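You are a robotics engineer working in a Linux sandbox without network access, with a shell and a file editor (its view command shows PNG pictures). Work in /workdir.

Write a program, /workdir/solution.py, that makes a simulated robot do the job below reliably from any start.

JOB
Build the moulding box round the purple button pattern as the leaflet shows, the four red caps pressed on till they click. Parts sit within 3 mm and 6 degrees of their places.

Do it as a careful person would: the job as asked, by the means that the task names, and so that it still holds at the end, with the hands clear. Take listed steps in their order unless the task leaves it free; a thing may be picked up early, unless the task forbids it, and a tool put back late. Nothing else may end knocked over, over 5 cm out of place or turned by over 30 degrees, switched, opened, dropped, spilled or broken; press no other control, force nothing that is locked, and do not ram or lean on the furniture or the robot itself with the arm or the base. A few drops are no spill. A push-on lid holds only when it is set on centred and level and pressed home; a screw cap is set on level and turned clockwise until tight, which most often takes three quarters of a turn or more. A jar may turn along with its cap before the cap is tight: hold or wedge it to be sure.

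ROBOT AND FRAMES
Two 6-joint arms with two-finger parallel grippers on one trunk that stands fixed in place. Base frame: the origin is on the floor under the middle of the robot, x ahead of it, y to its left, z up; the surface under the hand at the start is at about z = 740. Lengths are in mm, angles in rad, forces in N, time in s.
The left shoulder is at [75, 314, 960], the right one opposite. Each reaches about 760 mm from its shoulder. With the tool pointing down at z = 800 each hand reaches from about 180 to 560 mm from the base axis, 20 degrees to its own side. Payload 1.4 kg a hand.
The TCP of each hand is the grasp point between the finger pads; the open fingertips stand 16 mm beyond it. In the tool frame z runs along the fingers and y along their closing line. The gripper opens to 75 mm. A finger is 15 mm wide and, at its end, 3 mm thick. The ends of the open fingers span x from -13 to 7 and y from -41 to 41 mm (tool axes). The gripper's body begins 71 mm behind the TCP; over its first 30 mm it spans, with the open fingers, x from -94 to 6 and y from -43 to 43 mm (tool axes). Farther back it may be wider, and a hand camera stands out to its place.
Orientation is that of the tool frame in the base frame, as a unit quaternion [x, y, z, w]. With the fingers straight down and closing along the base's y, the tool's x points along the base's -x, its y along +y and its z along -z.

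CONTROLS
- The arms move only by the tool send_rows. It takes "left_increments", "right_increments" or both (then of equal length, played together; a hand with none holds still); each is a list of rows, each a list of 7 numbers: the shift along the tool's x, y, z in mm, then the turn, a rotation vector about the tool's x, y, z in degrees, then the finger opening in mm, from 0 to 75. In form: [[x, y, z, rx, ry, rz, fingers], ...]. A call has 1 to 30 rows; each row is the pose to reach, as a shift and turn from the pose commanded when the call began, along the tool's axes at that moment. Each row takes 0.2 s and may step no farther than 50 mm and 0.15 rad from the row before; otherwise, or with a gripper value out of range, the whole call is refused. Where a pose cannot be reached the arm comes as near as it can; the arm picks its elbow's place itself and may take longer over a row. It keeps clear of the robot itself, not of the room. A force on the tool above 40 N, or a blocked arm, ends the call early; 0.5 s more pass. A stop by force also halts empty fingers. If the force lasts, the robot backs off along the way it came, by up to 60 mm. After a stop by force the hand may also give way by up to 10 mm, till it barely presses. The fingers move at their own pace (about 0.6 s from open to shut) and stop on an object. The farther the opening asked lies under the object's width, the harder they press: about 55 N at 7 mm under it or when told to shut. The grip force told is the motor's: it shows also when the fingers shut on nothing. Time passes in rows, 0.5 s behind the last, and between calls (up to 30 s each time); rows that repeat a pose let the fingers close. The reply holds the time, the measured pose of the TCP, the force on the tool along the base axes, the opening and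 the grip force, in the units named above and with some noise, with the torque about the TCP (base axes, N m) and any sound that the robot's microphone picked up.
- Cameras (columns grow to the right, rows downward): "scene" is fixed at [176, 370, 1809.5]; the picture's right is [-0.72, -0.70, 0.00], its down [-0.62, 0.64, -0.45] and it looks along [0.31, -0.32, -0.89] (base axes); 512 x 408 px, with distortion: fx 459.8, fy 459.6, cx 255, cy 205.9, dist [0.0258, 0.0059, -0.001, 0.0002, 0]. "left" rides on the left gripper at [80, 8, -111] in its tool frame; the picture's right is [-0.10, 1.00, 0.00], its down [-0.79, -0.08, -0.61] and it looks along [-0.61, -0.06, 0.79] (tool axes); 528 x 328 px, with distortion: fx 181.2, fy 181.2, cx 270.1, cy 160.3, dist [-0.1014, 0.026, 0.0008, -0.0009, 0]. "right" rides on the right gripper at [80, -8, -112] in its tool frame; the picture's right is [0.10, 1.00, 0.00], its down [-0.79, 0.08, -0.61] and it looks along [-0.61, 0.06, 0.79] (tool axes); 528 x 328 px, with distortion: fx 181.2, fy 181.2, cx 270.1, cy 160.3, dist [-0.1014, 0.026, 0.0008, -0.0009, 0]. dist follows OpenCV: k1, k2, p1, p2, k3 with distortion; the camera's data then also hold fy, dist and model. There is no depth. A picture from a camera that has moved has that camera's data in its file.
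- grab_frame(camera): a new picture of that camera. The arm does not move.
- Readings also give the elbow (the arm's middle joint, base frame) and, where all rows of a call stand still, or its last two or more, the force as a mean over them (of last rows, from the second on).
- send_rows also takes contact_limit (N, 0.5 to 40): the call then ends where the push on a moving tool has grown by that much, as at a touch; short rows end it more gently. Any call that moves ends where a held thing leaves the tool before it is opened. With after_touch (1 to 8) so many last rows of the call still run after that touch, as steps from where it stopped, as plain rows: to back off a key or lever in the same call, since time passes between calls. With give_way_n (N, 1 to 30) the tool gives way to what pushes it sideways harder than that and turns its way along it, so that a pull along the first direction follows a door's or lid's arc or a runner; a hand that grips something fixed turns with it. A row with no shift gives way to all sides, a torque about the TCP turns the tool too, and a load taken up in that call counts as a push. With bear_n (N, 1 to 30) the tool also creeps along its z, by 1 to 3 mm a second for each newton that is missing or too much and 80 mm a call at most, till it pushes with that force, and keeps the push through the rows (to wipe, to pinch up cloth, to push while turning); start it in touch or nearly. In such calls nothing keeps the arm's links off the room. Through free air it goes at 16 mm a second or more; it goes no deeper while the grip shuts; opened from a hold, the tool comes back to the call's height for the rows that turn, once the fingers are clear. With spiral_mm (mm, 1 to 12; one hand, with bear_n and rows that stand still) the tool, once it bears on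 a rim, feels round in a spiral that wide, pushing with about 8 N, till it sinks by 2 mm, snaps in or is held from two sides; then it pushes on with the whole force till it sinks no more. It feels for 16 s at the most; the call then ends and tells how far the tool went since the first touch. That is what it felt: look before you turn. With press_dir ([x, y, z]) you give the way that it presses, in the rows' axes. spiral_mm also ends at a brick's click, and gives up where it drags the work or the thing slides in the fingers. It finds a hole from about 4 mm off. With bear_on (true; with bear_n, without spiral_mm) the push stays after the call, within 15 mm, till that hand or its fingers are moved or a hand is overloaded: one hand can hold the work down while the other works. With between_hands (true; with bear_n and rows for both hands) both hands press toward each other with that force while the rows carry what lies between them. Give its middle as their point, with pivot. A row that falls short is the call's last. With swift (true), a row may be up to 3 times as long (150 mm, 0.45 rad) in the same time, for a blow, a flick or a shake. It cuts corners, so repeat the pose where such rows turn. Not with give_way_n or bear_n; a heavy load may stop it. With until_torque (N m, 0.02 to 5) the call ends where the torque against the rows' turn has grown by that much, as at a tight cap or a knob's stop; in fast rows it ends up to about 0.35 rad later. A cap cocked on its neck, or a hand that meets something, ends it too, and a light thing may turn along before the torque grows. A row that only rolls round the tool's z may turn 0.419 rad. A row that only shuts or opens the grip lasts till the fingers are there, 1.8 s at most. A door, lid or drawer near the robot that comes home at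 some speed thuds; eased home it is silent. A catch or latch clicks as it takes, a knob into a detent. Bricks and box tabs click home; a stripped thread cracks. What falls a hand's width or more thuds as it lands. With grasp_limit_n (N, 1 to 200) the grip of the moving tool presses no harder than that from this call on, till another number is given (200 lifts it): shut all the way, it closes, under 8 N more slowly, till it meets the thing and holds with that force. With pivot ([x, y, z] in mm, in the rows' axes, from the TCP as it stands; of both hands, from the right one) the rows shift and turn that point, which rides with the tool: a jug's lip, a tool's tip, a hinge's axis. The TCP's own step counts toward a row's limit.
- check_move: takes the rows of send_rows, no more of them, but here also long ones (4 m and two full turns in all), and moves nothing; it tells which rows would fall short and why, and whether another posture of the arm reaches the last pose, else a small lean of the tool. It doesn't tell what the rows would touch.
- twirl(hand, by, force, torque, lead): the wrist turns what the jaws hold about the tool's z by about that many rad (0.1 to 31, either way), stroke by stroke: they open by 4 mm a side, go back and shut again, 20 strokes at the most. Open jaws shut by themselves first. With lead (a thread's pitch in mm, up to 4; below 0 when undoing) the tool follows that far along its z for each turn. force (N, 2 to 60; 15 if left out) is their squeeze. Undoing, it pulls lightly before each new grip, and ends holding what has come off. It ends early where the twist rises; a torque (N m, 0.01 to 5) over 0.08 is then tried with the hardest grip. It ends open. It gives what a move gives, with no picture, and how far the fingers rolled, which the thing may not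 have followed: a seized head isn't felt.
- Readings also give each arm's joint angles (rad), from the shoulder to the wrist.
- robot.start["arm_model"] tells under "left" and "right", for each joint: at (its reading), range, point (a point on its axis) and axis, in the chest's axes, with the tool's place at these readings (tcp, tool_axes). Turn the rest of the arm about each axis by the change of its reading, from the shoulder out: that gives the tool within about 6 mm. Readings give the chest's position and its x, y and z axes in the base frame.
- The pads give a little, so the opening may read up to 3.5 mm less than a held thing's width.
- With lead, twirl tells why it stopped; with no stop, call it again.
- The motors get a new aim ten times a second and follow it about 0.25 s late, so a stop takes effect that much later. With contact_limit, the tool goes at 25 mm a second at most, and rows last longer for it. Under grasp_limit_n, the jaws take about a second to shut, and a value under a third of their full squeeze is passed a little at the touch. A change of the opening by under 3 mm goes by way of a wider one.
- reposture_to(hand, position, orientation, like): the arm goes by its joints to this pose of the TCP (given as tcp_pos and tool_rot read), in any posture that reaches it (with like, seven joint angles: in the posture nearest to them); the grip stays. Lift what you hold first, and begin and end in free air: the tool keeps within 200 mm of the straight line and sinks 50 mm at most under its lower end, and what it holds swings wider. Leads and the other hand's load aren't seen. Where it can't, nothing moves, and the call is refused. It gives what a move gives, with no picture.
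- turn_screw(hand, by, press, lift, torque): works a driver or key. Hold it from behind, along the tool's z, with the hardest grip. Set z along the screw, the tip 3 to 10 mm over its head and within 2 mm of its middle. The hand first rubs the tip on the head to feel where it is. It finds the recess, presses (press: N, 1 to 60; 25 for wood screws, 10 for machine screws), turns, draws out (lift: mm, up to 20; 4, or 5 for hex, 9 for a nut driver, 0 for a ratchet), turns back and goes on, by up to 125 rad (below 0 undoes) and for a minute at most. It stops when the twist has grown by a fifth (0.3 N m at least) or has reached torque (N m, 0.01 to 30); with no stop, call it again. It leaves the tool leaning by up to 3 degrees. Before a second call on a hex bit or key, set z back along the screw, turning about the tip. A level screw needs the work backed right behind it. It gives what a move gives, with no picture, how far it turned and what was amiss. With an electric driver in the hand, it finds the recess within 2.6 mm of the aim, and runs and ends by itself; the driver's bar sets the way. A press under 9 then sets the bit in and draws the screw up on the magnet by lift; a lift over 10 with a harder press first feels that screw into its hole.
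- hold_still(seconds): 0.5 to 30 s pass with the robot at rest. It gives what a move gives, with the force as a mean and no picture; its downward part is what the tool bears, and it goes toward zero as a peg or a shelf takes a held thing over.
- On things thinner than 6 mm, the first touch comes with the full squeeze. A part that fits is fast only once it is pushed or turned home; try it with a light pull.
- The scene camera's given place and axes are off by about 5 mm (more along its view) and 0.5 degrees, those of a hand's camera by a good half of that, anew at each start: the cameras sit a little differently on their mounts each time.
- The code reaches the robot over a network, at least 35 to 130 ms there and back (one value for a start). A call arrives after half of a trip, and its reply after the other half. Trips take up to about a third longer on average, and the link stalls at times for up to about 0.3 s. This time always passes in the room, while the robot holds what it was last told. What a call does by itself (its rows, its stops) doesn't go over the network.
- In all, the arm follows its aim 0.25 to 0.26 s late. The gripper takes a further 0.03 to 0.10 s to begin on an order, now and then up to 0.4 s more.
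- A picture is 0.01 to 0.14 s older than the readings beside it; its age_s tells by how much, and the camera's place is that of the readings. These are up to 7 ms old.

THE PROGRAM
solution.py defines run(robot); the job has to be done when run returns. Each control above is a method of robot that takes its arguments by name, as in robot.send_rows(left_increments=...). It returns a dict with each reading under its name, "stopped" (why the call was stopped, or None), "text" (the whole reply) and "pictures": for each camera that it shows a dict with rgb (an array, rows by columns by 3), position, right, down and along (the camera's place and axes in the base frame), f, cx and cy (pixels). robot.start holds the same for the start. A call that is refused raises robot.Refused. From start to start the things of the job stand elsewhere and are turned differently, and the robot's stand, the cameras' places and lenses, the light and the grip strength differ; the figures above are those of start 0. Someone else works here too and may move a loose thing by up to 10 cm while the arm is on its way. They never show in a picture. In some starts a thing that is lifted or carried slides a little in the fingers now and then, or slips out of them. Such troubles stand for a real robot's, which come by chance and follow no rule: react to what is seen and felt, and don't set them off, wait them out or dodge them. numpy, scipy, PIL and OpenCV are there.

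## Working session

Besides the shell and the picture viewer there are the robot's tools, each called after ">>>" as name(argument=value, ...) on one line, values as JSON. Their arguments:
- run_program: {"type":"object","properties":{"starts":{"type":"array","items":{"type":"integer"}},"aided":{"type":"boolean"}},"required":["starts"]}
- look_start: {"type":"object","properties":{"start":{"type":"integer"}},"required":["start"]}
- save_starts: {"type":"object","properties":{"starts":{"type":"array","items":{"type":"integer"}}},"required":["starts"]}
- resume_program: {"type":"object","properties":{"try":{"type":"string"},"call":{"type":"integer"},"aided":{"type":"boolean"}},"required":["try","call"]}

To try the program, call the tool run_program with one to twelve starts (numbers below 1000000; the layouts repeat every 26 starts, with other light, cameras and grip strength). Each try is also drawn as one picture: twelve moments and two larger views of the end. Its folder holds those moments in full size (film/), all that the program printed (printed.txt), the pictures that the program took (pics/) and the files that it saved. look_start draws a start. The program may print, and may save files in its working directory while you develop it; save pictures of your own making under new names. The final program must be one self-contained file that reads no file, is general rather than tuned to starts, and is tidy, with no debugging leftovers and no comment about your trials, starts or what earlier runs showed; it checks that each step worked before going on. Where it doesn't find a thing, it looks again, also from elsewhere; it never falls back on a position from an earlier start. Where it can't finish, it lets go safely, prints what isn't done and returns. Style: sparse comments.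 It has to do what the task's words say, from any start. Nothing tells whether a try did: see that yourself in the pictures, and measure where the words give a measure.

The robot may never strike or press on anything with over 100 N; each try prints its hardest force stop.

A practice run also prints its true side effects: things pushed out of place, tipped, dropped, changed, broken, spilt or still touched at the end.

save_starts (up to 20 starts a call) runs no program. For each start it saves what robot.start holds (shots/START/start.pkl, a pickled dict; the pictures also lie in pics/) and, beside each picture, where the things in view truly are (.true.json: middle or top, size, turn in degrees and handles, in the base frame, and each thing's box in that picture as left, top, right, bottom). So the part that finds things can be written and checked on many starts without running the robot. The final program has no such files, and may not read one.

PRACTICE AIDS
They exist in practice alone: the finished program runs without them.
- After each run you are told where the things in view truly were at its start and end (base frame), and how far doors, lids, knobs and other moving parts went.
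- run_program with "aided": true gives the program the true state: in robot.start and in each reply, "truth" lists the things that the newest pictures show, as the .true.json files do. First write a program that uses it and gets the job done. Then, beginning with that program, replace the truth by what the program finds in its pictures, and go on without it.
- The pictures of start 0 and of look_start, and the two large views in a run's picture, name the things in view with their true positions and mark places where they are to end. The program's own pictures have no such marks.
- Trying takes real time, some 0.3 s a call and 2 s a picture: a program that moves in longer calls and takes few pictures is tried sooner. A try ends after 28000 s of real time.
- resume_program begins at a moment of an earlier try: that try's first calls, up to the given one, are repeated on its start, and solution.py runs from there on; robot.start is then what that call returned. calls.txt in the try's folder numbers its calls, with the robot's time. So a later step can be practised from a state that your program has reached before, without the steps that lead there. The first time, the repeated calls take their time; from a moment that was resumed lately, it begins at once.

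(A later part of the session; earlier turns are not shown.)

```bash
cd /workdir && cat src/9_job.py
```

```text
# ---------------------------------------------------------------- the job

STEPS = ([("pattern", frame((0, 0, POCKET), turn(Z, -90)))]
         + [("cone", frame((x, y, PLATE))) for x, y in PEGS]
         + [("notched wall", frame((x, 0, PLATE), turn(Z, 90))) for x in (52, -52)]
         + [("short wall", frame((0, y, PLATE))) for y in (-68, 68)]
         + [("cap", frame((x, y, POST))) for x, y in POSTS]
         + [("bridge", frame((0, 0, PLATE + NOTCH - 4.6))), ("pin", frame((0, 0, POCKET + 16)))])
# Where to feel for a seat: mm along and across the camera's line of sight, and degrees about the vertical.
PECKS = {True: [(0, 0, 0), (0, 0, 0), (1.5, 0, 0), (-1.5, 0, 0), (0, 1.2, 0), (0, -1.2, 0)],
         False: [(0, 0, 0), (0, 0.8, 0), (0, -0.8, 0), (0, 0, 0.9), (0, 0, -0.9), (1.7, 0, 0), (-1.7, 0, 0)]}


def tolerances(shift, degrees):
    return np.r_[np.ones(3) * shift, np.ones(3) * np.radians(degrees)]


def squeezed(kind, in_hand, grasp):
    """The part's pose in the tool's frame once the jaws have centred and aligned it."""
    axis = unit(in_hand[1, :3] * [1, 1, 0]) if kind.round else grasp[:3, 1]
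    centre = apply(in_hand @ grasp, PINCH)
    return pivoted(centre, np.r_[0, -centre[1], 0, rotvec(swing(in_hand[:3, :3] @ axis, Y))]) @ in_hand


def gripped(kind, in_hand, width):
    """Whether jaws so wide can hold the part in this pose: they reach it, and the hand isn't in it."""
    hand = apply(inverse(in_hand), hand_points(round(width + 6))[0])
    return kind.padded(inverse(in_hand), width, 1) > 0 and kind.shape.clearance(hand, 9).min() > -1


def misfit(kind, pose, seat):
    """How far a part is from its seat: sideways and upward in mm, and in degrees."""
    offset = apply(pose, kind.middle) - apply(seat, kind.middle)
    turned = min(norm(gap(pose, seat @ spin)[3:]) for spin in kind.spins)
    return np.array([norm(offset[:2]), offset[2], angle(pose[:3, 2], Z) if kind.round else math.degrees(turned)])


def apart(a, b, points):
    """How far the points lie from each other at most under two poses."""
    return np.linalg.norm(apply(a, points) - apply(b, points), axis=1).max()


class Job(Cell):
    def roomy(self, arm, tool, width, ground, extras):
        """The widest of these openings at which the fingers have room."""
        openings = [min(width + extra, 75) for extra in extras]
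        return next((w for w in openings if room_cost(arm, tool[None], w, ground)[0] < 1), openings[-1])

    def gauge(self, arm, picture):
        """Measure how the held part sits between the jaws, and whether it has slid in them."""
        kind, tool, R = arm.held.kind, picture.tool, twice(picture.tool[:3, :3])
        body, firm = Body(kind.shape, tool @ arm.anchor, True), 0.4 if kind.round else 0.8
        view = (picture, [body], self.bench.bodies() + picture.robot[:1])

        def fit(shift, degrees, slide=0 * Z, *searches):
            slide = np.r_[slide @ tool[:3, :3] * [1, 0, 1], 0, 0, 0]
            spread = spread_of((shift, 0.25, shift), (firm, degrees, firm)) + np.outer(slide, slide)
            return Fit([view], apply(tool, PINCH), R @ spread @ R.T, (3, 2, 2), searches)

        best = fit(0.7, 0.6)
        note('gauge', best.quality, best.support, best.count, deg(best.nudge))  #dbg
        if best.support < 0.85:
            options = [fit(1.5, 5, 4 * Z, NARROW), fit(5, 14, 8 * Z, WIDE, NARROW)]
            if best.support < 0.6 and not kind.round:
                options.append(fit(1.5, 3, 12 * body.pose[:3, 0], WIDE, NARROW))
            slid = max(options, key=lambda option: option.support)
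            note('  wide', slid.quality, slid.support, slid.count, deg(slid.nudge))  #dbg
            in_hand = inverse(tool) @ slid.motion @ body.pose
            clear = slid.support > max(best.support + 0.1, 0.65) and slid.quality > 0.55
            if clear and gripped(kind, in_hand, arm.held_width) and slid.refutes(best):
                note('SLID', deg(slid.nudge))  #dbg
                best, arm.anchor = slid, in_hand
        if best.quality > 0.55:
            arm.in_hand = inverse(tool) @ best.motion @ body.pose
        keep(picture, arm, self.bench)  #dbg

    def fetch(self, route):
        """Take the route's part. The arm that holds it, or None if things have turned out to lie otherwise."""
        part, kind, bench = route.part, route.kind, self.bench
        _, arm, planned, index = route.first_grasp()
        (grasp, width, _, slant), expected = (column[index] for column in route.grasps), part.pose
        twisted = not kind.round and abs(planned[:3, 1] @ np.cross((expected @ grasp)[:3, 1], Z)) > 0.25
        opening = 75 if twisted else self.roomy(arm, planned, width, route.ground, (18, 14, 10, 7))
        tips = apply(planned, hand_points(round(opening))[0])[:, 2].min()
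        rise = max(apply(expected, kind.points)[:, 2].max() - tips + 14, 20)
        note('FETCH', kind.name, arm.side, _, part.middle, 'lean', angle(planned[:3, 2], -Z), 'opening', opening, 'rise', rise)  #dbg
        if not self.move(arm, shifted(planned, rise * Z), opening):
            arm.barred.append((planned, 30))
            return None
        picture = self.look(arm)
        if picture.fitted:
            bench.review(picture)
        if not part.sure or not bench.locate(part, picture):
            arm.barred.append((planned, 2))
            part.sure = False
            return None

        def aim():
            return part.pose @ inverse(expected) @ planned if apart(part.pose, expected, kind.points) < 6 else None

        tool, tolerance, off = aim(), tolerances(1.5, 2.5) if slant > 5 else tolerances(1.1, 1.5), np.inf
        if tool is None:
            return None
        arm.settle(shifted(tool, rise * Z), PINCH, tolerances((2.5, 2.5, 6), 4), tries=2)
        for _ in range(3 * arm.lower(tool, -2.5, pace=6)):
            arm.settle(tool, PINCH, tolerance, tries=6)
            tool = aim() if bench.locate(part, self.look(arm), 1.5) else None
            off = np.inf if tool is None else np.abs(arm.errors(tool, PINCH, tolerance)[0]).max()
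            if off < 1.3 or tool is None:
                break
        if off < 2.5:
            arm.rest(0)
            arm.send([arm.command])
        note('shut', off, arm.opening, width)  #dbg
        if not arm.grips(width):
            arm.barred.append((planned, 4))
            part.put(part.pose)
            arm.rest(opening)
            arm.follow(arm.column(arm.tool(), rise))
            return None
        arm.held, arm.held_width, part.relief = part, width, part.relief if part.upright else ()
        arm.in_hand = squeezed(kind, inverse(arm.tool()) @ part.pose, grasp)
        bench.parts.remove(part)
        picture = self.look(arm, touching=True)
        arm.in_hand = arm.anchor = squeezed(kind, inverse(picture.tool) @ part.pose, grasp)
        self.gauge(arm, picture)
        arm.follow(arm.column(arm.tool(), 30))
        self.gauge(arm, self.look(arm))
        return arm

    def hand_over(self, giver, tool, grasp, width):
        """Hold the part out for the other arm to take with this grasp. The arm that then holds it."""
        taker, part, kind = self.other(giver), giver.held, giver.held.kind
        note('HANDOVER', giver.side, width)  #dbg
        self.move(giver, tool)
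        giver.rest()
        picture = self.look(giver)
        self.gauge(giver, picture)
        offered, off = Part(kind, picture.tool @ giver.in_hand), np.inf
        if taker.travel(offered.pose @ grasp @ frame(-60 * Z), self.bench.ground(), width + 20):
            for back, searches in ((25, (NARROW,)), (0, ()), (0, ())):
                picture = self.look(taker)
                others = self.bench.bodies() + picture.robot + giver.bodies()[:1]
                self.bench.measure(offered, [(picture, others)], spread_of(2, 1), searches)
                goal = offered.pose @ grasp @ frame(-back * Z)
                if norm(gap(goal, taker.tool())[:3]) > 8 and not taker.slide(goal):
                    break
                off = taker.settle(goal, PINCH, tolerances(1.2, 2), tries=5) + back
        if off < 3:
            taker.rest(0)
            taker.send([taker.command])
        note('shut', off, taker.opening, width)  #dbg
        holder, other = (taker, giver) if taker.grips(width) else (giver, taker)
        if holder is taker:
            taker.in_hand = taker.anchor = squeezed(kind, inverse(taker.tool()) @ offered.pose, grasp)
            taker.held, taker.held_width, giver.held = part, width, None
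        else:
            giver.barred.append((tool, 6))
        other.rest(other.opening + 12 if holder is taker else width + 20)
        other.slide(other.tool() @ frame(-50 * Z))
        self.park(other)
        holder.synced = False
        self.gauge(holder, self.look(holder))
        return holder

    def align(self, arm, goal, above, tolerance):
        """Hover with the held part where the shoulder will bring it to a pose. False if it can't get near."""
        for _ in range(4):
            self.gauge(arm, self.look(arm))
            tool, foot = goal @ inverse(arm.in_hand), arm.in_hand[:3, 3]
            error = arm.errors(tool, foot, tolerance, above)[0]
            note('ALIGN', deg(error * tolerance))  #dbg
            if np.abs(error).max() < 1.3:
                break
            if arm.settle(tool, foot, tolerance, above) > 8:
                return False
        return True

    def feel(self, arm, mouth):
        """How far the held part is off a pose, sideways and below it, while it may be touching."""
        arm.rest()
        picture = self.look(arm, touching=True)
        self.gauge(arm, picture)
        off = gap(picture.tool @ arm.in_hand, mouth)
        note('FEEL', deg(off), 'read', gap(arm.tool() @ arm.in_hand, mouth)[:3])  #dbg
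        return norm(off[:2]), -off[2]

    def press_on(self, arm, mouth):
        """Press a cap till it clicks. Without a click, a light pull tells whether it is fast."""
        for force in range(8, 25, 4):
            if not arm.snapped:
                arm.press(arm.in_hand[:3, 3], [force - 3, force])
        arm.rest()
        if not arm.snapped:
            arm.follow(arm.column(arm.tool(), 9), gently=True)
        return arm.snapped or self.feel(arm, mouth)[1] > 4

    def sink(self, arm, goal):
        """Let a part that has entered its seat down as far as the goal."""
        arm.lower(goal @ inverse(arm.in_hand), 3)
        for _ in range(3):
            if self.feel(arm, goal)[1] > -2:
                break
            arm.wiggle(arm.in_hand[:3, 3], 8)
        if arm.held.kind.name == "pin":  # the bridge has play and goes along with it
            self.align(arm, shifted(goal, 2 * Z), None, tolerances((0.6, 0.6, 2.5), (2, 2, 20)))

    def insert(self, arm, goal, depth):
        """Let the held part into an opening that begins so far above the goal. False if it didn't go in."""
        kind, mouth, planned = arm.held.kind, shifted(goal, depth * Z), arm.in_hand
        tolerance = tolerances((0.35, 0.35, 4.5), (2.5, 2.5, 20) if kind.round else (1.5, 1.5, 0.3))
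        along = unit((goal @ inverse(planned) @ arm.mount - goal)[:3, 3] * [1, 1, 0])
        arm.snapped, play = False, 3.5 if racked(kind, goal) is None else 12
        arc = arm.slopes(planned[:3, 3])[:, 1]
        lead = -3 * arc[0] / arc[2] * X * (kind.name == "bridge")  # its feet pass the walls before it enters the notches
        for a, b, twist in PECKS[kind.round]:
            if apart(inverse(arm.in_hand), inverse(planned), BULK) > 14:
                return False
            aim = nudged(mouth, np.r_[lead + a * along + b * np.cross(Z, along), math.radians(twist) * Z])
            arm.lower(shifted(aim, 7 * Z) @ inverse(arm.in_hand))
            if not self.align(arm, aim, 7, tolerance):
                break
            foot = arm.in_hand[:3, 3]
            arm.plunge(foot, apply(arm.tool(), foot)[2] - mouth[2, 3] + min(depth, 7) + 1)
            note('PECK', a, b, twist, 'read', gap(arm.tool() @ arm.in_hand, mouth)[:3])  #dbg
            if mouth[2, 3] - apply(arm.tool(), foot)[2] < min(depth - 0.5, 5.5):
                arm.wiggle(foot, 6)
            aside, sunk = self.feel(arm, mouth)
            if arm.snapped or aside < play and sunk > min(depth - 1.8, 3.8):
                if depth > 8:
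                    self.sink(arm, goal)
                if kind.name != "cap" or self.press_on(arm, mouth):
                    return True
            arm.follow(arm.column(arm.tool(), 15 + max(sunk, 0)), gently=True)
        arm.barred.append((goal @ inverse(planned), 5))
        return False

    def set_down(self, arm, goal):
        self.align(arm, shifted(goal, 10 * Z), 4, tolerances((1, 1, 4), (1.5, 1.5, 5)))
        arm.lower(goal @ inverse(arm.in_hand), 2)

    def let_go(self, arm):
        part, tool = arm.held, arm.tool()
        opening = self.roomy(arm, tool, arm.held_width, self.bench.ground(), (14, 10, 7, 5))
        part.put(tool @ arm.in_hand)
        arm.held = None
        self.bench.parts.append(part)
        arm.rest(opening)
        arm.follow(arm.column(arm.tool(), 40), gently=True)

    def deliver(self, arm, route):
        """Bring the held part to its seat, or to where it is to wait."""
        part, kind = route.part, route.kind
        for attempt in itertools.count():
            cost, tool, final = route.release(arm, inverse(arm.in_hand), arm.held_width)
            if cost > Route.DEAR and not kind.round and attempt < 4:
                passed, *meeting = route.handover(arm, inverse(arm.in_hand), arm.held_width)
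                if passed < cost:
                    arm = self.hand_over(arm, *meeting)
                    continue
            goal = tool @ arm.in_hand
            rim = route.seat[2, 3] + kind.entry if final else -np.inf if racked(kind, goal) is None else RAIL
            depth = max(rim - apply(goal, kind.points)[:, 2].min(), 0)
            note('DELIVER', final, goal[:3, 3], 'tilt', angle(goal[:3, 2], Z), 'lean', angle(tool[:3, 2], -Z), 'depth', depth)  #dbg
            planned = arm.in_hand
            arrived = self.move(arm, shifted(tool, (depth + 18) * Z))
            self.gauge(arm, self.look(arm))
            if not arrived:
                arm.barred.append((tool, 30))
            if attempt < 6 and (not arrived or apart(inverse(arm.in_hand), inverse(planned), BULK) > 14):
                continue
            if depth == 0 or attempt > 6:
                self.set_down(arm, goal)
                break
            if self.insert(arm, goal, depth):
                break
            if final and apart(inverse(arm.in_hand), inverse(planned), BULK) < 14:
                route = Route(self.arms, part, route.ground, route.seat, regrasp=True)
        self.let_go(arm)
        if final:
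            self.check(arm, part, route.seat)
        else:
            part.pose = settled(kind, part.pose, self.bench.ground(part))
            part.sure = self.bench.locate(part, self.look(arm))

    def check(self, arm, part, seat):
        """Count the part as seated if the hand's camera shows it so."""
        kind, bench, released = part.kind, self.bench, part.pose
        nominal = min((seat @ spin for spin in kind.spins), key=lambda T: norm(gap(T, released)[3:]))
        pictures = [self.look(arm)]
        for second in (False, True):
            sightings, options = [bench.sighting(part, picture) for picture in pictures], []
            for start, searches in ((nominal, ()), (nominal, (NARROW,)), (released, (NARROW,))):
                part.pose = start
                fit = bench.measure(part, sightings, spread_of((1, 1, 3), 3), searches)
                options.append((fit.quality + fit.support + 0.12 * (not searches), len(options), part.pose, fit))
            part.pose, fit = max(options)[2:]
            bench.read_relief(part, pictures[-1])
            off = misfit(kind, part.pose, seat)
            note('CHECK', kind.name, fit.quality, fit.support, fit.count, off, deg(fit.nudge), np.array([o[0] for o in options]))  #dbg
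            good = off[1] > -3 and (off < (2.3, 2.0, 5 if kind.round else 4)).all()
            if good and fit.quality > 0.55 and fit.support > 0.5 or arm.snapped and kind.name == "cap":
                part.seat, part.pose = seat, part.pose if good else nominal
                return
            if not second:
                pictures += filter(None, [self.view(arm, apply(seat, kind.middle), 200, part, unlike=pictures)])
        note('UNSEATED')  #dbg
        part.fell = True
        if fit.quality > 0.6:
            part.sightings, part.sure = sightings, True

    def loose(self, name):
        """The loose parts of a kind, looked for afresh if none is known or a fallen one is missing."""
        parts = [part for part in self.bench.parts if part.kind.name == name and part.seat is None]
        missing = [part for part in parts if part.pose is None]
        if missing == parts or any(part.fell for part in missing):
            self.search(missing[0])
        elif any(part.pose is None for part in self.bench.parts):
            self.bench.discover([self.overview()])
        if all(part.pose is None for part in parts):
            raise Trouble(f"no loose {name} was found")
        return [part for part in parts if part.pose is not None]

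    def recover(self):
        """Find the part that has slipped out of the fingers."""
        for arm in self.arms:
            if arm.held:
                part, place, arm.held = Part(arm.held.kind, fell=True), apply(arm.tool(), PINCH), None
                note('DROPPED', part.kind.name, place)  #dbg
                self.bench.parts.append(part)
                arm.follow(arm.column(arm.tool(), 40))
                self.search(part, place)

    def dislodge(self, part):
        """Look anew at a part that no grasp gets at; if that hasn't helped, push it with the shut fingers first."""
        shove = best_shove(self.arms, part, self.bench.ground(part)) if part.sure and part.leniency else None
        part.leniency = 1.5 if shove else min(part.leniency + 1.5 * part.sure, 4)
        if shove:
            arm, tools, pose = shove
            note('SHOVE', arm.side, part.middle, '->', apply(pose, part.kind.middle), tools[0][:3, 3], tools[-1][:3, 3], 'lean', angle(tools[0][:3, 2], -Z))  #dbg
            if self.move(arm, shifted(tools[0], 25 * Z), 0):
                self.look(arm)
                arm.settle(shifted(tools[0], 25 * Z), PINCH, tolerances((2, 2, 6), 4), tries=3)
                arm.lower(tools[0])
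                self.look(arm, touching=True)
                arm.settle(tools[0], PINCH, tolerances((2.5, 2.5, 1), 4), tries=4)
                arm.slide(tools[-1])
                arm.slide(shifted(tools[-2], 8 * Z))
                arm.follow(arm.column(arm.tool(), 30))
                part.put(None)
                return self.search(part, apply(pose, part.kind.middle))
        self.study(part)

    def filled(self, seat):
        return any(part.seat is seat for part in self.bench.parts)

    def fill(self, name, seat):
        for arm in self.arms:
            arm.barred.clear()
        for attempt in range(24):
            parts = self.loose(name)
            parts = [part for part in parts if part.fell and over_base(part.middle, 50)] or parts
            route = next_route(self.arms, self.bench, parts, seat)
            try:
                if route is None:
                    note('NO ROUTE', parts[0].middle)  #dbg
                    self.dislodge(parts[attempt % len(parts)])
                elif not route.part.sure:
                    self.study(route.part)
                elif arm := self.fetch(route):
                    self.deliver(arm, route)
            except Dropped:
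                self.recover()
            if self.filled(seat):
                return
        raise Trouble(f"the {name} would not go into its place")

    def inspect(self):
        """Look at the finished box from both sides; what shows out of its place no longer counts as seated."""
        pictures = list(filter(None, [self.view(arm, (0, 0, 45), 230, width=75) for arm in self.arms]))
        for part in self.bench.standing() if pictures else ():
            fit = self.bench.measure(part, [self.bench.sighting(part, p) for p in pictures], spread_of((1, 1, 1.5), 2))
            off = misfit(part.kind, part.pose, part.seat)
            pro, con = sum(self.bench.shows(picture, part) for picture in pictures)
            note('INSPECT', part.kind.name, fit.quality, fit.count, off, pro, con)  #dbg
            shifted_since = fit.quality > 0.6 and fit.count > 30 and (off > (4.5, 3.5, 12)).any()
            if shifted_since or con > 0.6 and con > 3 * pro:
                part.seat = None

    def build(self):
        self.orient()
        self.survey()
        for name, seat in STEPS:
            note('=====', name); checkpoint(self)  #dbg
            self.fill(name, seat)
        self.inspect()

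    def leave(self):
        """Put down what is still held, and take both hands out of the way."""
        for arm in self.arms:
            if arm.held:
                try:
                    self.deliver(arm, Route(self.arms, arm.held, self.bench.ground()))
                except Dropped:
                    arm.held = None
        for arm in self.arms if self.oriented else ():
            self.park(arm)


@logged  #dbg
def run(robot):
    job = Job(robot)
    for stage in (job.build, job.leave):
        try:
            stage()
        except Exception as error:
            note(traceback.format_exc())  #dbg
            print("Stopped:", error)
    missing = [name for name, seat in STEPS if not job.filled(seat)]
    print("Not done: " + ", ".join(missing) if missing else "The moulding box is built.")
```

```bash
cd /workdir && cat src/7_cell.py src/8_plan.py
```

```text
# ---------------------------------------------------------------- looking round

class Cell:
    """The robot at its bench."""

    SURVEY = {"left": [(-20, 40), (30, 245), (-150, 130), (-120, 310)],
              "right": [(-20, -40), (70, -290), (-150, -120), (-130, -330)]}

    def __init__(self, robot):
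        self.robot, self.bench = robot, Bench()
        self.arms = [Arm(robot, side) for side in SIDES]
        self.oriented, self.scene_pose = False, None

    def other(self, arm):
        return self.arms[arm is self.arms[0]]

    def home(self, arm):
        """A posture beside the bench, out of the other arm's and the scene camera's way."""
        sign = 1 if arm.side == "left" else -1
        return arm.kin.solve(frame((215, sign * 520, 975), tool_down(sign * 35)))

    def park(self, arm):
        if norm(arm.q - self.home(arm)) > 0.15:
            arm.travel(arm.tool(self.home(arm)), self.bench.ground())
        arm.synced = False  # a stop of the other arm would reset this one's command too

    def move(self, arm, pose, width=None):
        self.park(self.other(arm))
        return arm.travel(pose, self.bench.ground(), width)

    def scene(self):
        return Picture(self.robot.grab_frame(camera="scene")["pictures"]["scene"])

    def overview(self):
        """A picture from the scene camera, fitted to the bench; None while the arms have always hidden too much of it."""
        picture = self.scene()
        picture.robot = [body for arm in self.arms for body in arm.bodies(True)]
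        for arm in self.arms:
            if self.scene_pose is None:
                picture.pose = arm.calibration.stand @ picture.read
                fit = self.bench.register(picture, spread_of(8, 1.5))
                note('scene', fit.quality, fit.count)  #dbg
                if fit.quality > 0.75 and fit.count > 100:
                    self.scene_pose = inverse(fit.motion) @ picture.pose
        if self.scene_pose is None:
            return None
        picture.pose = self.scene_pose
        picture.rebalance(self.bench.white_balance(picture, np.ones(3)))
        return picture

    def orient(self):
        """Find the base in the scene camera's picture, else in the hands'."""
        for arm in self.arms:
            arm.follow(np.linspace(arm.q, self.home(arm), 10)[1:])
            arm.repose(self.home(arm))
        scene = self.scene()
        for picture in itertools.chain([scene], map(self.glance, self.arms)):
            picture.pose = inverse(find_base(picture)) @ picture.read
            swivel = np.r_[np.cross(Z, picture.pose[:3, 3]), Z] * 0.05
            spread = spread_of((10, 10, 6), 0.5 if picture is scene else 4) + np.outer(swivel, swivel)
            fit = self.bench.register(picture, spread)
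            if fit.quality > 0.45:
                break
        else:
            raise Trouble("the base was not found")
        for arm in self.arms:
            arm.calibration.stand = inverse(fit.motion) @ picture.pose @ inverse(picture.read)
        self.oriented = True

    def glance(self, arm):
        """A hand camera's picture of the bench from high up, before anything is known."""
        sign = 1 if arm.side == "left" else -1
        arm.follow(np.linspace(arm.q, arm.kin.solve(frame((400, sign * 190, 1030), tool_down(-sign * 15, 30))), 16)[1:])
        return arm.shoot()

    def look(self, arm, touching=False):
        """A picture from the hand, fitted to the bench. With the hand free it also improves the arm's calibration."""
        picture = arm.shoot()
        picture.pose, spread = arm.calibration.expect(arm.q, arm.way)
        picture.robot = arm.bodies()
        at_base = over_base(arm.tool()[:3, 3], 5) and arm.tool()[2, 3] < 180
        fit = self.bench.register(picture, spread + touching * spread_of(1.2, 0.5), at_base)
        picture.fitted = fit.quality > 0.55 and fit.count > 30
        if not picture.fitted:
            note('  unfitted', fit.quality, fit.count)  #dbg
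            fit = self.bench.register(picture, spread + spread_of(4, 1.5))
            picture.fitted = fit.quality > 0.65 and fit.count > 50
            arm.calibration.spread[-6:, -6:] += spread_of(4, 1.5) * (picture.fitted and not touching)
        if picture.fitted:
            correction = inverse(fit.motion)
            if not touching:
                arm.calibration.update(gap(correction @ picture.pose, picture.pose), fit.spread)
            picture.pose, picture.robot = correction @ picture.pose, [body.moved(correction) for body in picture.robot]
            arm.balance = self.bench.white_balance(picture, arm.balance)
            picture.rebalance(arm.balance)
        picture.tool = picture.pose @ inverse(arm.mount)
        note('look', arm.side, 'q', fit.quality, fit.count, deg(fit.nudge), 'sd', deg(np.sqrt(fit.spread.diagonal()))); keep(picture, arm, self.bench)  #dbg
        return picture

    def vantage(self, arm, target, distance, part, unlike):
        """A pose from which the hand's camera sees the target past the fingers, and not as some earlier pictures did."""
        ground, shoulder = self.bench.ground(), apply(arm.calibration.stand, arm.kin.base)
        choices = np.array(list(itertools.product(range(-60, 61, 20), range(-10, 51, 10), range(-90, 91, 45), (1, 1.25, 1.6))))
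        sight = unit([-0.33, 0, 0.94])
        poses = np.array([frame(target, tool_down(heading(target - shoulder) + off, lean, roll))
                          @ frame(-arm.mount[:3, 3] - sight * distance * far) for off, lean, roll, far in choices])
        slack = arm.kin.slack(arm.rough_joints(poses))
        points = placed(poses, arm.points())
        room = ground.clearance(points).min(1)
        cost = np.abs(choices - [0, 10, 0, 1]) @ [0.01, 0.02, 0.025, 2] + np.maximum(0.3 - slack, 0) * 10 + (24 - room) / 4
        cost += 100 * ((slack < 0.12) | (room < 12) | (apply(inverse(arm.calibration.stand), points)[..., 0].min(1) < 120))
        eyes = (poses @ arm.mount)[:, :3, 3]
        line = target + (eyes - target)[:, None] * np.linspace(0.05, 0.6, 40)[:, None]
        cost += 12 * np.clip(1 - self.bench.ground(part).clearance(line).min(1) / 5, 0, 1)
        for picture in unlike:
            cost += 4 * np.maximum(unit(eyes - target) @ unit(picture.pose[:3, 3] - target) - 0.8, 0) / 0.2
        return poses[cost.argmin()] if cost.min() < 100 else None

    def view(self, arm, target, distance, part=None, width=None, unlike=()):
        """A fitted picture of a place, or None."""
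        pose = self.vantage(arm, np.array(target, float), distance, part, unlike)
        if pose is None:
            return None
        self.move(arm, pose, width)
        picture = self.look(arm)
        return picture if picture.fitted else None

    def survey(self):
        """Calibrate both arms and find the loose parts."""
        pictures = []
        for arm in self.arms:
            for target, width in zip(self.SURVEY[arm.side], (75, 40, 8, 24)):
                picture = self.view(arm, (*target, 10), 300, width=width)
                if picture:
                    arm.fit_fingers(picture, self.bench.bodies())
                    pictures.append(picture)
        self.park(self.arms[1])
        walls = self.bench.standing()
        self.bench.discover(pictures + [self.overview()])
        for wall in walls:
            self.bench.identify(wall, [wall.pose], pictures)

    def nearest_first(self, place):
        return sorted(self.arms, key=lambda arm: norm(apply(arm.calibration.stand, arm.kin.base) - place))

    def study(self, part):
        """Look closely at a part from two sides, to learn how it lies."""
        pictures, distance = [], 150 + part.kind.radius
        note('STUDY', part.kind.name, part.middle)  #dbg
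        for arm, farther in itertools.product(self.nearest_first(part.middle), (0, 0, 70)):
            if len(pictures) < 2:
                pictures += filter(None, [self.view(arm, part.middle, distance + farther, part, 75, pictures)])
        if pictures:
            self.bench.reconsider(part, pictures)
        part.sure = part.pose is not None

    def views(self, place=None):
        """Pictures of a place, then of the whole bench from above and from ever nearer."""
        for arm in () if place is None else self.nearest_first(place):
            yield self.view(arm, np.r_[place[:2] + RNG.normal(size=2) * 8, 10], 200, width=75)
        for arm in self.arms:
            self.park(arm)
        yield self.overview()
        for distance, arm in itertools.product((280, 220, 180), self.arms):
            for target in self.SURVEY[arm.side]:
                yield self.view(arm, np.r_[target + RNG.normal(size=2) * 40, 10], distance, width=75)

    def search(self, part, place=None):
        """Look for a missing part until it shows, and bears a close look."""
        for picture in self.views(place):
            self.bench.discover([picture])
            if part.pose is not None:
                self.study(part)
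            if part.pose is not None:
                return


# ---------------------------------------------------------------- planning

BULK = np.array([(0, 0, 0), (-94, 0, -65), (95, 0, -100), (-41, -85, -166), (-41, 85, -166), (-125, 0, -166)], float)
CHEST = (885, 930), (183, 130)  # at two heights, how far ahead of the robot's middle the hand must stay


def rocked(tools, pivots, ways, slants=1.0):
    """Each tool pose raised, turned across and about its closing line and twisted, in each way: ways x poses."""
    closing = tools[..., :3, 1]
    rises, rolls, pitches, twists = (np.reshape(column, (-1,) + (1,) * closing.ndim) for column in np.transpose(ways))
    vectors = np.radians(rolls * slants * unit(np.cross(Z, closing)) + pitches * closing)
    R = Rotation.from_rotvec((twists * Z + 0 * closing).reshape(-1, 3), True) * Rotation.from_rotvec(vectors.reshape(-1, 3))
    R = R.as_matrix().reshape(vectors.shape + (3,))
    motions = np.zeros(vectors.shape[:-1] + (4, 4))
    motions[..., :3, :3], motions[..., 3, 3] = R, 1
    motions[..., :3, 3] = pivots - (R @ pivots[..., None])[..., 0] + rises * Z
    return motions @ tools


def reach_cost(arm, tools, rise, leniency=0.0, fussy=0.3, slope=0.45):
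    """What speaks against these tool poses and those just above them; infinite out of reach."""
    cost = np.full(tools.shape[:-2], np.inf)
    usable = (tools[..., 2, 2] < -0.3) & (np.abs(tools[..., 2, 1]) < slope)
    low = tools[usable]
    high = low.copy()
    high[:, 2, 3] += np.broadcast_to(rise, usable.shape)[usable]
    q = arm.rough_joints(low)
    slack = np.minimum(arm.kin.slack(q), arm.kin.slack(arm.rough_joints(high)) + 0.02) + leniency
    cost[usable] = np.where(slack > 0.08, (np.maximum(0.22 - slack, 0) / 0.07) ** 2, np.inf) + 3 * (1 + low[:, 2, 2])
    cost[usable] += fussy * (np.maximum(1.15 - q[:, 2], 0) / 0.25) ** 2
    bulk = placed(inverse(arm.calibration.stand) @ low, BULK)
    ahead = (bulk[..., 0] - np.interp(bulk[..., 2], *CHEST)).min(1)
    cost[usable] += np.where(ahead > 0, np.maximum(15 - ahead, 0) / 6, np.inf)
    for pose, penalty in arm.barred:
        near = np.linalg.norm(placed(low, BULK) - apply(pose, BULK), axis=-1).max(1) < 45
        cost[usable] += np.where(near, penalty, 0)
    return cost


def tightness(room):
    return np.where(room > 0, 2.5 * np.exp(-np.abs(room) / 1.5), np.inf)


def room_cost(arm, tools, opening, ground, leniency=0.0):
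    hand, needed = hand_points(round(opening))
    rooms = []
    for some in np.array_split(tools, 1 + len(tools) // 100):
        points = placed(some, hand)
        near_robot = (apply(inverse(arm.calibration.stand), points)[..., 0] < 130) & (points[..., 2] < 50)
        rooms.append((np.where(near_robot, -9, ground.clearance(points)) - needed).min(-1))
    return tightness(np.concatenate(rooms) + leniency)


def sight_line(arm):
    return PINCH + (arm.mount[:3, 3] - PINCH) * np.linspace(0.15, 0.75, 12)[:, None]


def sight_cost(arm, tools, ground):
    """What speaks against poses at which something stands between the camera and the fingertips."""
    return 3 * np.clip(1 - ground.clearance(placed(tools, sight_line(arm))).min(-1) / 8, 0, 1.5)


def cheapest(arm, tools, cost, openings, ground, leniency=0.0):
    """Of several tool poses for each grasp (ways x grasps), the best one that has room, and its cost."""
    tools, cost = tools.reshape(-1, len(openings), 4, 4), cost.reshape(-1, len(openings))
    finite = np.isfinite(cost)
    tried = finite & (cost.argsort(0).argsort(0) < 2000 // max(finite.any(0).sum(), 1) + 3)
    total = np.full(cost.shape, np.inf)
    for opening in np.unique(openings):
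        some = tried & (openings == opening)
        total[some] = cost[some] + room_cost(arm, tools[some], opening, ground, leniency)
    total[tried] += sight_cost(arm, tools[tried], ground)
    return tools[total.argmin(0), np.arange(len(openings))], total.min(0)


def takings(arm, part, choice, ground, twists=(0,)):
    """For each grasp, the tool pose that takes the part where it lies, and the cost.

    With a twist the jaws, wide open, stand across the part at that angle and turn it as they shut.
    """
    kind, (grasps, widths, costs, slants) = part.kind, choice
    tools = (part.pose @ kind.spins[:None if kind.round else 1])[:, None] @ grasps
    ways = np.array(list(itertools.product([0], [0] if kind.round else np.linspace(-1, 1, 9), [0], twists)))
    tools = rocked(tools, tools[..., :3, :3] @ PINCH + tools[..., :3, 3], ways, slants[:, None])
    shares, twisted = np.abs(ways.T[[1, 3], :, None, None])
    aslant = (shares * slants) ** 2 * 3 / np.maximum(slants, 8) ** 2 + shares * slants / 8 + twisted / 15
    cost = reach_cost(arm, tools, 25, part.leniency / 100) + aslant + 4 * tools[..., 2, 1] ** 2 + costs
    if any(twists):
        cost[..., np.abs(grasps[:, 0, 1]) > 0.5] = np.inf
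        return cheapest(arm, tools, cost, 0 * widths + 75, Ground([part.body()], ground), part.leniency / 2)
    return cheapest(arm, tools, cost, widths + 7, ground, part.leniency)


def seatings(arm, kind, seat, grasps, widths, ground, leniency=0.0):
    """For each grasp, the tool pose at which the part is let go in its seat, and the cost."""
    ways, costs = kind.lets * [1.0, 1, 1, 0], kind.lets[:, 3, None, None]
    ways[:, 0] += np.abs(kind.points[:, 1]).max() * np.sin(np.radians(np.hypot(ways[:, 1], ways[:, 2])))
    tools = rocked((seat @ kind.spins)[:, None] @ grasps, seat[:3, 3], ways)
    cost = reach_cost(arm, tools, (kind.entry + 5 - kind.lets[:, 0])[:, None, None], leniency / 30, 1.0)
    too_flat = (np.maximum(tools[..., 2, 2] + 0.62, 0) / 0.06) ** 2
    return cheapest(arm, tools, 1.5 * cost + costs + too_flat, widths + 4, ground, leniency)


def set_downs(kind, ground, stands):
    """Poses in which a part can be left to wait, their costs, and for each the poses that it then counts as."""
    spots = np.array(list(itertools.product(range(-170, 101, 15), range(-340, 341, 15), [0])))
    around = np.array([turn(Z, a) @ X * r for a in range(0, 360, 12) for r in np.linspace(0, kind.radius + 12, 9)])
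< truncated lines 287-290 >
... i in itertools.product((55, 20), np.argsort(crowding + RNG.random(len(spots)) / 50)):
        if free[i] and len(chosen) < 20 and all(norm(spots[i] - spots[k]) > spacing for k in chosen):
            chosen.append(i)
    flat = Ground([Body(Shape([box((-99, 99), (-99, 99), (TABLE, 0), "board")]))])
    rests = [(np.eye(4), {"pin": 4, "short wall": 6, "notched wall": 6}.get(kind.name, 0), 0)]
    if kind.round:
        lying = angle(settled(kind, frame(R=turn(Y, -90)) @ frame(-kind.middle), flat)[:3, 2], Z)
        tilts = [(-lying, 2, 1)] + [(-14, 1.5, 0), (14, 1.5, 0)] * (kind.name != "pin")
        tilts += [(-lying - 12, 6, 1)] * (kind.name == "cap" and not stands)
        rests += [(dropped(kind, frame(R=turn(Y, tilt)), flat), cost, ends_as) for tilt, cost, ends_as in tilts]
    elif kind.name in RACKS or not stands:
        for axis, tilt in itertools.product([X] if kind.name in RACKS else [X, Y], (-90, 90)):
            rests.append((dropped(kind, frame(R=turn(axis, tilt)) @ frame(-kind.middle), flat), 9, len(rests)))
    options = []
    for i in chosen:
        first = len(options)
        for (pose, cost, ends_as), k in itertools.product(rests, range(24)):
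            alike = first + 24 * ends_as + (np.arange(24) if kind.round and ends_as == 0 else np.full(24, k))
            options.append((frame(spots[i], turn(Z, 15 * k)) @ pose, cost + 6 * crowding[i], alike))
    for (x, half), y, yaw in itertools.product(RAILS, range(-90, 91, 15), (-90, 90)) if kind.name in RACKS else ():
        pose, overlap = frame((x, RACK_Y + y, 0), turn(Z, yaw)), half + kind.points[:, 0].max() - abs(y)
        if overlap > 20 and ground.lift(apply(pose, kind.points * [1.1, 0, 1])) < 0.5:
            options.append((pose, abs(y) / 60, np.full(24, len(options))))
    return tuple(map(np.array, zip(*options)))


def clear_of(kind, pose, points):
    return (kind.shape.clearance(apply(inverse(pose), points), 9) > 7).all()


def meetings(arm):
    """Tool poses, high over the near side of the bench, in which an arm can hold a part out to the other."""
    inward = -1 if arm.side == "left" else 1
    choices = itertools.product((390, 450), range(0, 121, 20), range(15, 61, 15), range(-180, 180, 15))
    return arm.calibration.stand @ np.array([frame((x, 0, 950), tool_down(inward * azimuth, lean, roll))
                                             for x, azimuth, lean, roll in choices])


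def hands_apart(tools, openings, other_opening):
    """The room between a hand at the origin and others, while each comes in or draws back along its fingers."""
    shape = Shape(finger_solids(other_opening) + [PALM] + WRIST.solids)
    rooms = []
    for tool, opening in zip(tools, openings):
        points = apply(tool, hand_points(round(opening))[0][::3])
        rooms.append(shape.clearance(np.vstack([points, points - 30 * tool[:3, 2], points + 30 * Z]), 20).min())
    return np.array(rooms)


class Route:
    """The cheapest way to bring a part to its seat, with set-downs for a new grasp or the other arm if need be.

    With no seat, any set-down that keeps clear of the given points will do. With regrasp, a set-down comes first.
    A fallen part that one hand can't stand up is passed to the other in the air.
    """

    HOP, DEAR = 6.0, 20.0

    def __init__(self, arms, part, ground, seat=None, keep_clear=np.zeros((0, 3)), regrasp=False):
        self.arms, self.part, self.kind, self.ground = arms, part, part.kind, ground
        self.seat, self.keep_clear, self.grasps = seat, keep_clear, self.kind.grasps
        self.regrasp = regrasp or self.kind.name == "pattern" and not part.upright
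        self.astray = part.fell or over_base(part.middle) or not (part.upright or self.kind.round)
        if self.astray:
            spare = self.kind.spare_grasps
            costs = np.min([takings(arm, part, spare, ground)[1] for arm in arms], axis=0)
            some = np.argsort(costs + 4 * RNG.random(len(costs)))[:min(np.isfinite(costs).sum(), 150)]
            self.grasps = Grasps(*(np.concatenate([usual, more[some]]) for usual, more in zip(self.grasps, spare)))
        grasps, widths = self.grasps[:2]
        self.direct = np.array([np.inf * widths if seat is None else seatings(arm, self.kind, seat, grasps, widths, ground)[1]
                                for arm in arms])

    def stops(self):
        """The set-down poses, the cost of going on from each, and the cost of going on with each arm and grasp."""
        kind, (grasps, widths, grip_costs, _) = self.kind, self.grasps
        poses, base, alike = set_downs(kind, self.ground, self.part.upright)
        table = np.full((len(self.arms), len(poses), len(grasps)), np.inf, np.float32)
        hands = [hand_points(round(width + 7)) for width in widths]
        for up in np.unique(poses[:, 2].round(3), axis=0):
            floor = tightness(np.array([(points @ (up @ g)[:3] + up @ g[:, 3] - needed).min()
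                                        for g, (points, needed) in zip(grasps, hands)]))
            rows, columns = np.flatnonzero((poses[:, 2].round(3) == up).all(1)), np.flatnonzero(np.isfinite(floor))
            for (k, arm), some in itertools.product(enumerate(self.arms), np.array_split(rows, 8)):
                table[k][np.ix_(some, columns)] = reach_cost(arm, poses[some, None] @ grasps[columns], 25) + floor[columns]
        if self.seat is None:
            onward = np.where([clear_of(kind, pose, self.keep_clear) for pose in poses], base, np.inf)
            return poses, onward, (table + onward[:, None]).min(1)
        via = np.inf
        for _ in range(3):
            onward = (table + (np.minimum(self.direct, via) + grip_costs)[:, None]).min((0, 2))[alike].min(1) + base + self.HOP
            via = (table + onward[:, None]).min(1)
        return poses, onward, via if self.regrasp else np.minimum(self.direct, via)

    def first_grasp(self, ground=None):
        """(cost, arm, tool pose, index of the grasp) with which to begin."""
        ground = ground or self.ground
        tools, costs = map(np.array, zip(*[takings(arm, self.part, self.grasps, ground) for arm in self.arms]))
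        if (self.kind.name == "bridge" or self.part.fell and not self.kind.round) and (costs + self.direct).min() > 5:
            for k, arm in enumerate(self.arms):
                others, twisted = takings(arm, self.part, self.grasps, ground, (-40, -20, 20, 40))
                tools[k][twisted < costs[k]], costs[k] = others[twisted < costs[k]], np.minimum(costs[k], twisted)
        total = costs + self.direct
        if self.regrasp or total.min() > costs.min() + self.HOP + 2:
            total = costs + self.stops[2]
        cheap = np.argsort(costs, None)[:30:4] if self.astray and not self.kind.round else np.zeros(0, int)
        for k, grasp in zip(*np.unravel_index(cheap, costs.shape)):
            if costs[k, grasp] + self.DEAR < total.min():
                passed = self.handover(self.arms[k], *(column[grasp] for column in self.grasps[:2]))[0]
                total[k, grasp] = min(total[k, grasp], costs[k, grasp] + passed)
        k, grasp = np.unravel_index(total.argmin(), total.shape)
        return total[k, grasp], self.arms[k], tools[k, grasp], grasp

    def release(self, arm, grasp, width):
        """(cost, tool pose, whether that is the seat) for the part as it is held."""
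        best = (np.inf, self.part.pose @ grasp, False)
        if self.seat is not None and not self.regrasp:
            tools, costs = seatings(arm, self.kind, self.seat, grasp[None], np.array([width]), self.ground, 1.0)
            best = (costs[0], tools[0], True) if np.isfinite(costs[0]) else best
        if best[0] > self.HOP + 4:
            poses, onward, _ = self.stops
            spins = heading(grasp[:3, 1]) + np.array([-90, 90]) if self.kind.round else [0]
            tools = np.concatenate([poses @ frame(R=turn(Z, -spin)) @ grasp for spin in spins])
            cost = reach_cost(arm, tools, 25, 0.03) + np.tile(onward, len(spins))
            some = np.argsort(cost)[:300]
            cost = cost[some] + room_cost(arm, tools[some], width + 7, self.ground, 1.0)
            if cost.min() < best[0] - 2:
                best = (cost.min(), tools[some[cost.argmin()]], False)
        return best

    def handover(self, giver, grasp, width):
        """(cost, the giver's tool pose, the other arm's grasp, its width) for passing on the part as it is held."""
        k, (grasps, widths, grip_costs, _) = int(giver is self.arms[0]), self.grasps
        others, onward = inverse(grasp) @ grasps, self.stops[2][k] + 2 * grip_costs
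        usable = np.flatnonzero(np.isfinite(onward) & (others[:, 2, 2] < 0.55))
        room = hands_apart(others[usable], widths[usable] + 20, width + 12)
        usable, room = usable[room > 5], room[room > 5]
        tools = meetings(giver)
        cost = reach_cost(giver, tools, 0, slope=1)
        tools, cost = tools[cost < 5], cost[cost < 5]
        if not len(usable) or not len(tools):
            return np.inf, None, None, None
        takers = tools[:, None] @ others[usable]
        facing = np.sign(apply(self.arms[k].calibration.stand, self.arms[k].kin.base)[1] - tools[0, 1, 3])
        cost = cost[:, None] + reach_cost(self.arms[k], takers, 0, slope=1) + onward[usable] + (20 - room) / 5
        cost[(takers[..., 1, 2] * facing > -0.15) | (tools[:, None, 1, 2] * facing < 0.15)] = np.inf
        i, j = np.unravel_index(cost.argmin(), cost.shape)
        return cost[i, j] + 2 * self.HOP, tools[i], grasps[usable[j]], widths[usable[j]]


def next_route(arms, bench, parts, seat):
    """The route to take next: that of a part astray on the base, of one for the seat, or of another that is in its way."""
    for part in bench.standing():
        if part.seat is None and over_base(part.middle):
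            route = Route(arms, part, bench.ground(part), seat if part in parts else None, regrasp=True)
            if np.isfinite(route.first_grasp()[0]):
                return route
    options = []
    for part in parts:
        route = Route(arms, part, bench.ground(part), seat)
        options.append((route.first_grasp()[0], len(options), route))
    for _, _, route in options[:] if min(options)[0] > 9 else ():
        part = route.part
        near = [p for p in bench.standing(part) if p.seat is None and norm(p.middle - part.middle) < 130 + p.kind.radius]
        near = sorted(near, key=lambda p: norm(p.middle - part.middle) - p.kind.radius)[:4]
        for group in [*itertools.combinations(near, 1), *itertools.combinations(near[:3], 2)]:
            if Route.HOP * len(group) + 2 > min(options)[0]:
                break
            cost, arm, tool, grasp = route.first_grasp(bench.ground(part, *group))
            cost += Route.HOP * len(group)
            if cost < min(options)[0]:
                hand = apply(tool, np.vstack([hand_points(round(route.grasps.widths[grasp] + 10))[0], sight_line(arm)]))
                if not any(clear_of(other.kind, other.pose, hand) for other in group):
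                    asides = [Route(arms, other, bench.ground(other), None, hand) for other in group]
                    costs = [aside.first_grasp()[0] for aside in asides]
                    options.append((cost + sum(costs) / 2, len(options), asides[np.argmin(costs)]))
    return min(options)[2] if np.isfinite(min(options)[0]) else None


def shoved(part, point, step, ground):
    """The poses that a part goes through as a fingertip pushes it step by step, until it runs into something."""
    kind, poses = part.kind, [part.pose]
    limit = max(ground.lift(apply(part.pose, kind.points)), 0) + 3
    for at in point + np.arange(12)[:, None] * step:
        lever = np.cross(Z, at - apply(poses[-1], kind.middle))
        spin = lever @ step / (lever @ lever + 0.3 * kind.radius ** 2)
        moved = [pivoted(at, np.r_[step, turned * Z]) @ poses[-1] for turned in (spin, 0)]
        moved = [pose for pose in moved if ground.lift(apply(pose, kind.points)) < limit]
        if not moved or angle(moved[0][:3, 0], part.pose[:3, 0]) > 45:
            break
        if (np.abs(apply(moved[0], kind.middle)) > np.maximum(np.abs(part.middle), (170, 340, 999))).any():
            break
        poses.append(moved[0])
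    return poses


def stroke(arm, part, point, step, count, ground):
    """(cost, tool poses) for the shut fingers to come up to a point of the part and go on by so many steps at most."""
    hand, around = hand_points(0)[0], Ground([part.body()], ground)
    level = max(ground.height.ravel()[ground.cells(point - step * np.linspace(0, 2.5, 9)[:, None])].max() + 1.5, point[2] - 7)
    outward = heading(point - apply(arm.calibration.stand, arm.kin.base))
    choices = itertools.product((-30, 0, 30), range(0, 61, 10), range(-90, 91, 45))
    tools = np.array([frame(point, tool_down(outward + off, lean, roll)) for off, lean, roll in choices])
    tools = tools @ frame(-TIP_CORNERS.mean(0))
    tools[:, 2, 3] += level - placed(tools, hand)[..., 2].min(1)
    tools = np.array([frame(k * step) for k in range(-2, count + 1)])[:, None] @ tools
    cost = reach_cost(arm, tools, 25, 0.03)
    cost[np.isfinite(cost)] += room_cost(arm, tools[np.isfinite(cost)], 0, ground, 0.5)
    cost[0] += room_cost(arm, tools[0], 0, around, 0.5)
    cost = np.maximum.accumulate(cost)
    length = np.isfinite(cost).any(1).sum()
    if length < 4 or level > around.height.ravel()[around.cells(point + step / 3)] - 2.5:
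        return np.inf, []
    return cost[length - 1].min(), tools[:length, cost[length - 1].argmin()]


def best_shove(arms, part, ground):
    """(arm, tool poses, the part's likely pose) for pushing a part to where it can be grasped; None if it can't be pushed."""
    kind, points, options = part.kind, apply(part.pose, part.kind.points), []
    few = Grasps(*(column[::3] for column in kind.grasps))
    for degrees, share in itertools.product(range(0, 360, 45), [0.5] if kind.round else np.linspace(0.1, 0.9, 5)):
        way, across, _ = turn(Z, heading(part.pose[:3, 0]) + degrees).T
        line = (points @ across).min() + share * np.ptp(points @ across)
        point = points[np.argmin(points @ way + 2 * np.abs(points @ across - line))]
        poses = shoved(part, point, 8 * way, ground)
        cost, k, tools = min((cost, k, tools) for k, arm in enumerate(arms)
                             for cost, tools in [stroke(arm, part, point, 8 * way, len(poses) - 1, ground)])
        if np.isfinite(cost):
            after = Part(kind, settled(kind, poses[len(tools) - 3], ground))
            cost += min(20, *(takings(arm, after, few, ground, twists)[1].min() for arm in arms for twists in ([0], [-35, 35])))
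            options.append((cost + after.middle[0] / 15 - len(tools) / 3 + 4 * RNG.random(), len(options),
                            arms[k], tools, after.pose))
    return min(options)[2:] if options else None
```

```bash
cd /workdir && cat w/d5.py; cat w/build.sh; cat w/ts.py
```

```text
_follow, _fill, _release, TOSS = Arm.follow, Job.fill, Route.release, {}
def _fill2(self, name, seat):
    if 'rng' not in TOSS:
        TOSS['rng'] = np.random.default_rng(int(self.robot.start['pictures']['left']['rgb'].sum()) + SALT)
    TOSS['on'] = COUNTS.get(name, 0)
    if name in SKIP: return
    for again in (1, 0):
        n = TOSS['on']
        try: return _fill(self, name, seat)
        except Trouble:
            if n - TOSS['on'] < 2 or not again: raise
def _release2(self, *a):
    out = _release(self, *a); TOSS['final'] = out[2]; return out
def _follow2(self, path, width=None, gently=False, rest=False):
    if self.held and TOSS.get('on') and TOSS.get('final') and len(path) > 10 and not gently:
        TOSS['on'] -= 1; TOSS['final'] = False; rng = TOSS['rng']
        k = int(len(path) * rng.uniform(0.1, 1.0))
        note('TOSS', self.held.kind.name, k, len(path))
        _follow(self, path[:k])
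        if self.held.kind.name not in RACKS and rng.random() < 0.5:
            _follow(self, self.column(self.tool(), max(145 - self.tool()[2, 3], 5)))
            _follow(self, np.linspace(self.q, np.clip(self.q + [0, 0, 0, 0, 0, rng.uniform(-1.5, 1.5)], self.kin.low + 0.2, self.kin.high - 0.2), 12)[1:])
        self.send([self.command], self.held_width + 18)
        _follow(self, self.column(self.tool(), 15))
        raise Dropped
    return _follow(self, path, width, gently, rest)
Arm.follow, Job.fill, Route.release, Job.inspect = _follow2, _fill2, _release2, lambda self: None
BUDGET, SALT, COUNTS, SKIP = 1000, 1, {'notched wall': 2, 'short wall': 0}, ('pattern', 'cone', 'cap', 'pin', 'bridge', 'short wall')
cat src/[1-8]_*.py src/x_log.py src/9_job.py $1 > solution.py; python3 -m py_compile solution.py && wc -l solution.py
import sys,re,glob,itertools
for f in sorted(glob.glob(f'/workdir/runs/{sys.argv[1]}*/trace.txt')):
    cur=None; s=f.split('start')[1].split('/')[0]
    def flush(n,ok):
        if cur: print(s,cur[0],'OK' if ok else 'FAIL',n-cur[1],' '.join(k+(str(c) if (c:=len(list(g)))>1 else '') for k,g in itertools.groupby(cur[2]))[:110])
    for l in open(f):
        m=re.match(r'\[(\d+) ',l)
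        if not m: continue
        n=int(m.group(1))
        if 'DROPPED' in l and not cur: cur=[re.sub(r'\.\d*','',l.strip()),n,[]]
        elif cur and ('=====' in l or 'INSPECT' in l or 'TOSS' in l): flush(n,1); cur=None
        elif cur:
            for k,v in (('found','f'),('SHOVE','S'),('NO ROUTE','N'),('FETCH','F'),('DELIVER True','D'),('DELIVER False','d'),('HANDOVER','H'),('DROPPED','X'),('UNSEATED','U'),('gone','g'),('PECK','p')):
                if k in l: cur[2].append(v)
    flush(n,'Stopped' not in open(f.replace('trace','printed')).read() and 'budget' not in open(f).read())
```

```bash
cd /workdir && sed -i '$ d' w/d5.py && echo "BUDGET, SALT, COUNTS, SKIP = 1400, 7, {'pattern': 0, 'cone': 1, 'short wall': 1, 'pin': 0}, ('pattern', 'cap', 'pin', 'bridge', 'notched wall')" >> w/d5.py && sh w/build.sh w/d5.py
```

```text
2617 solution.py
```

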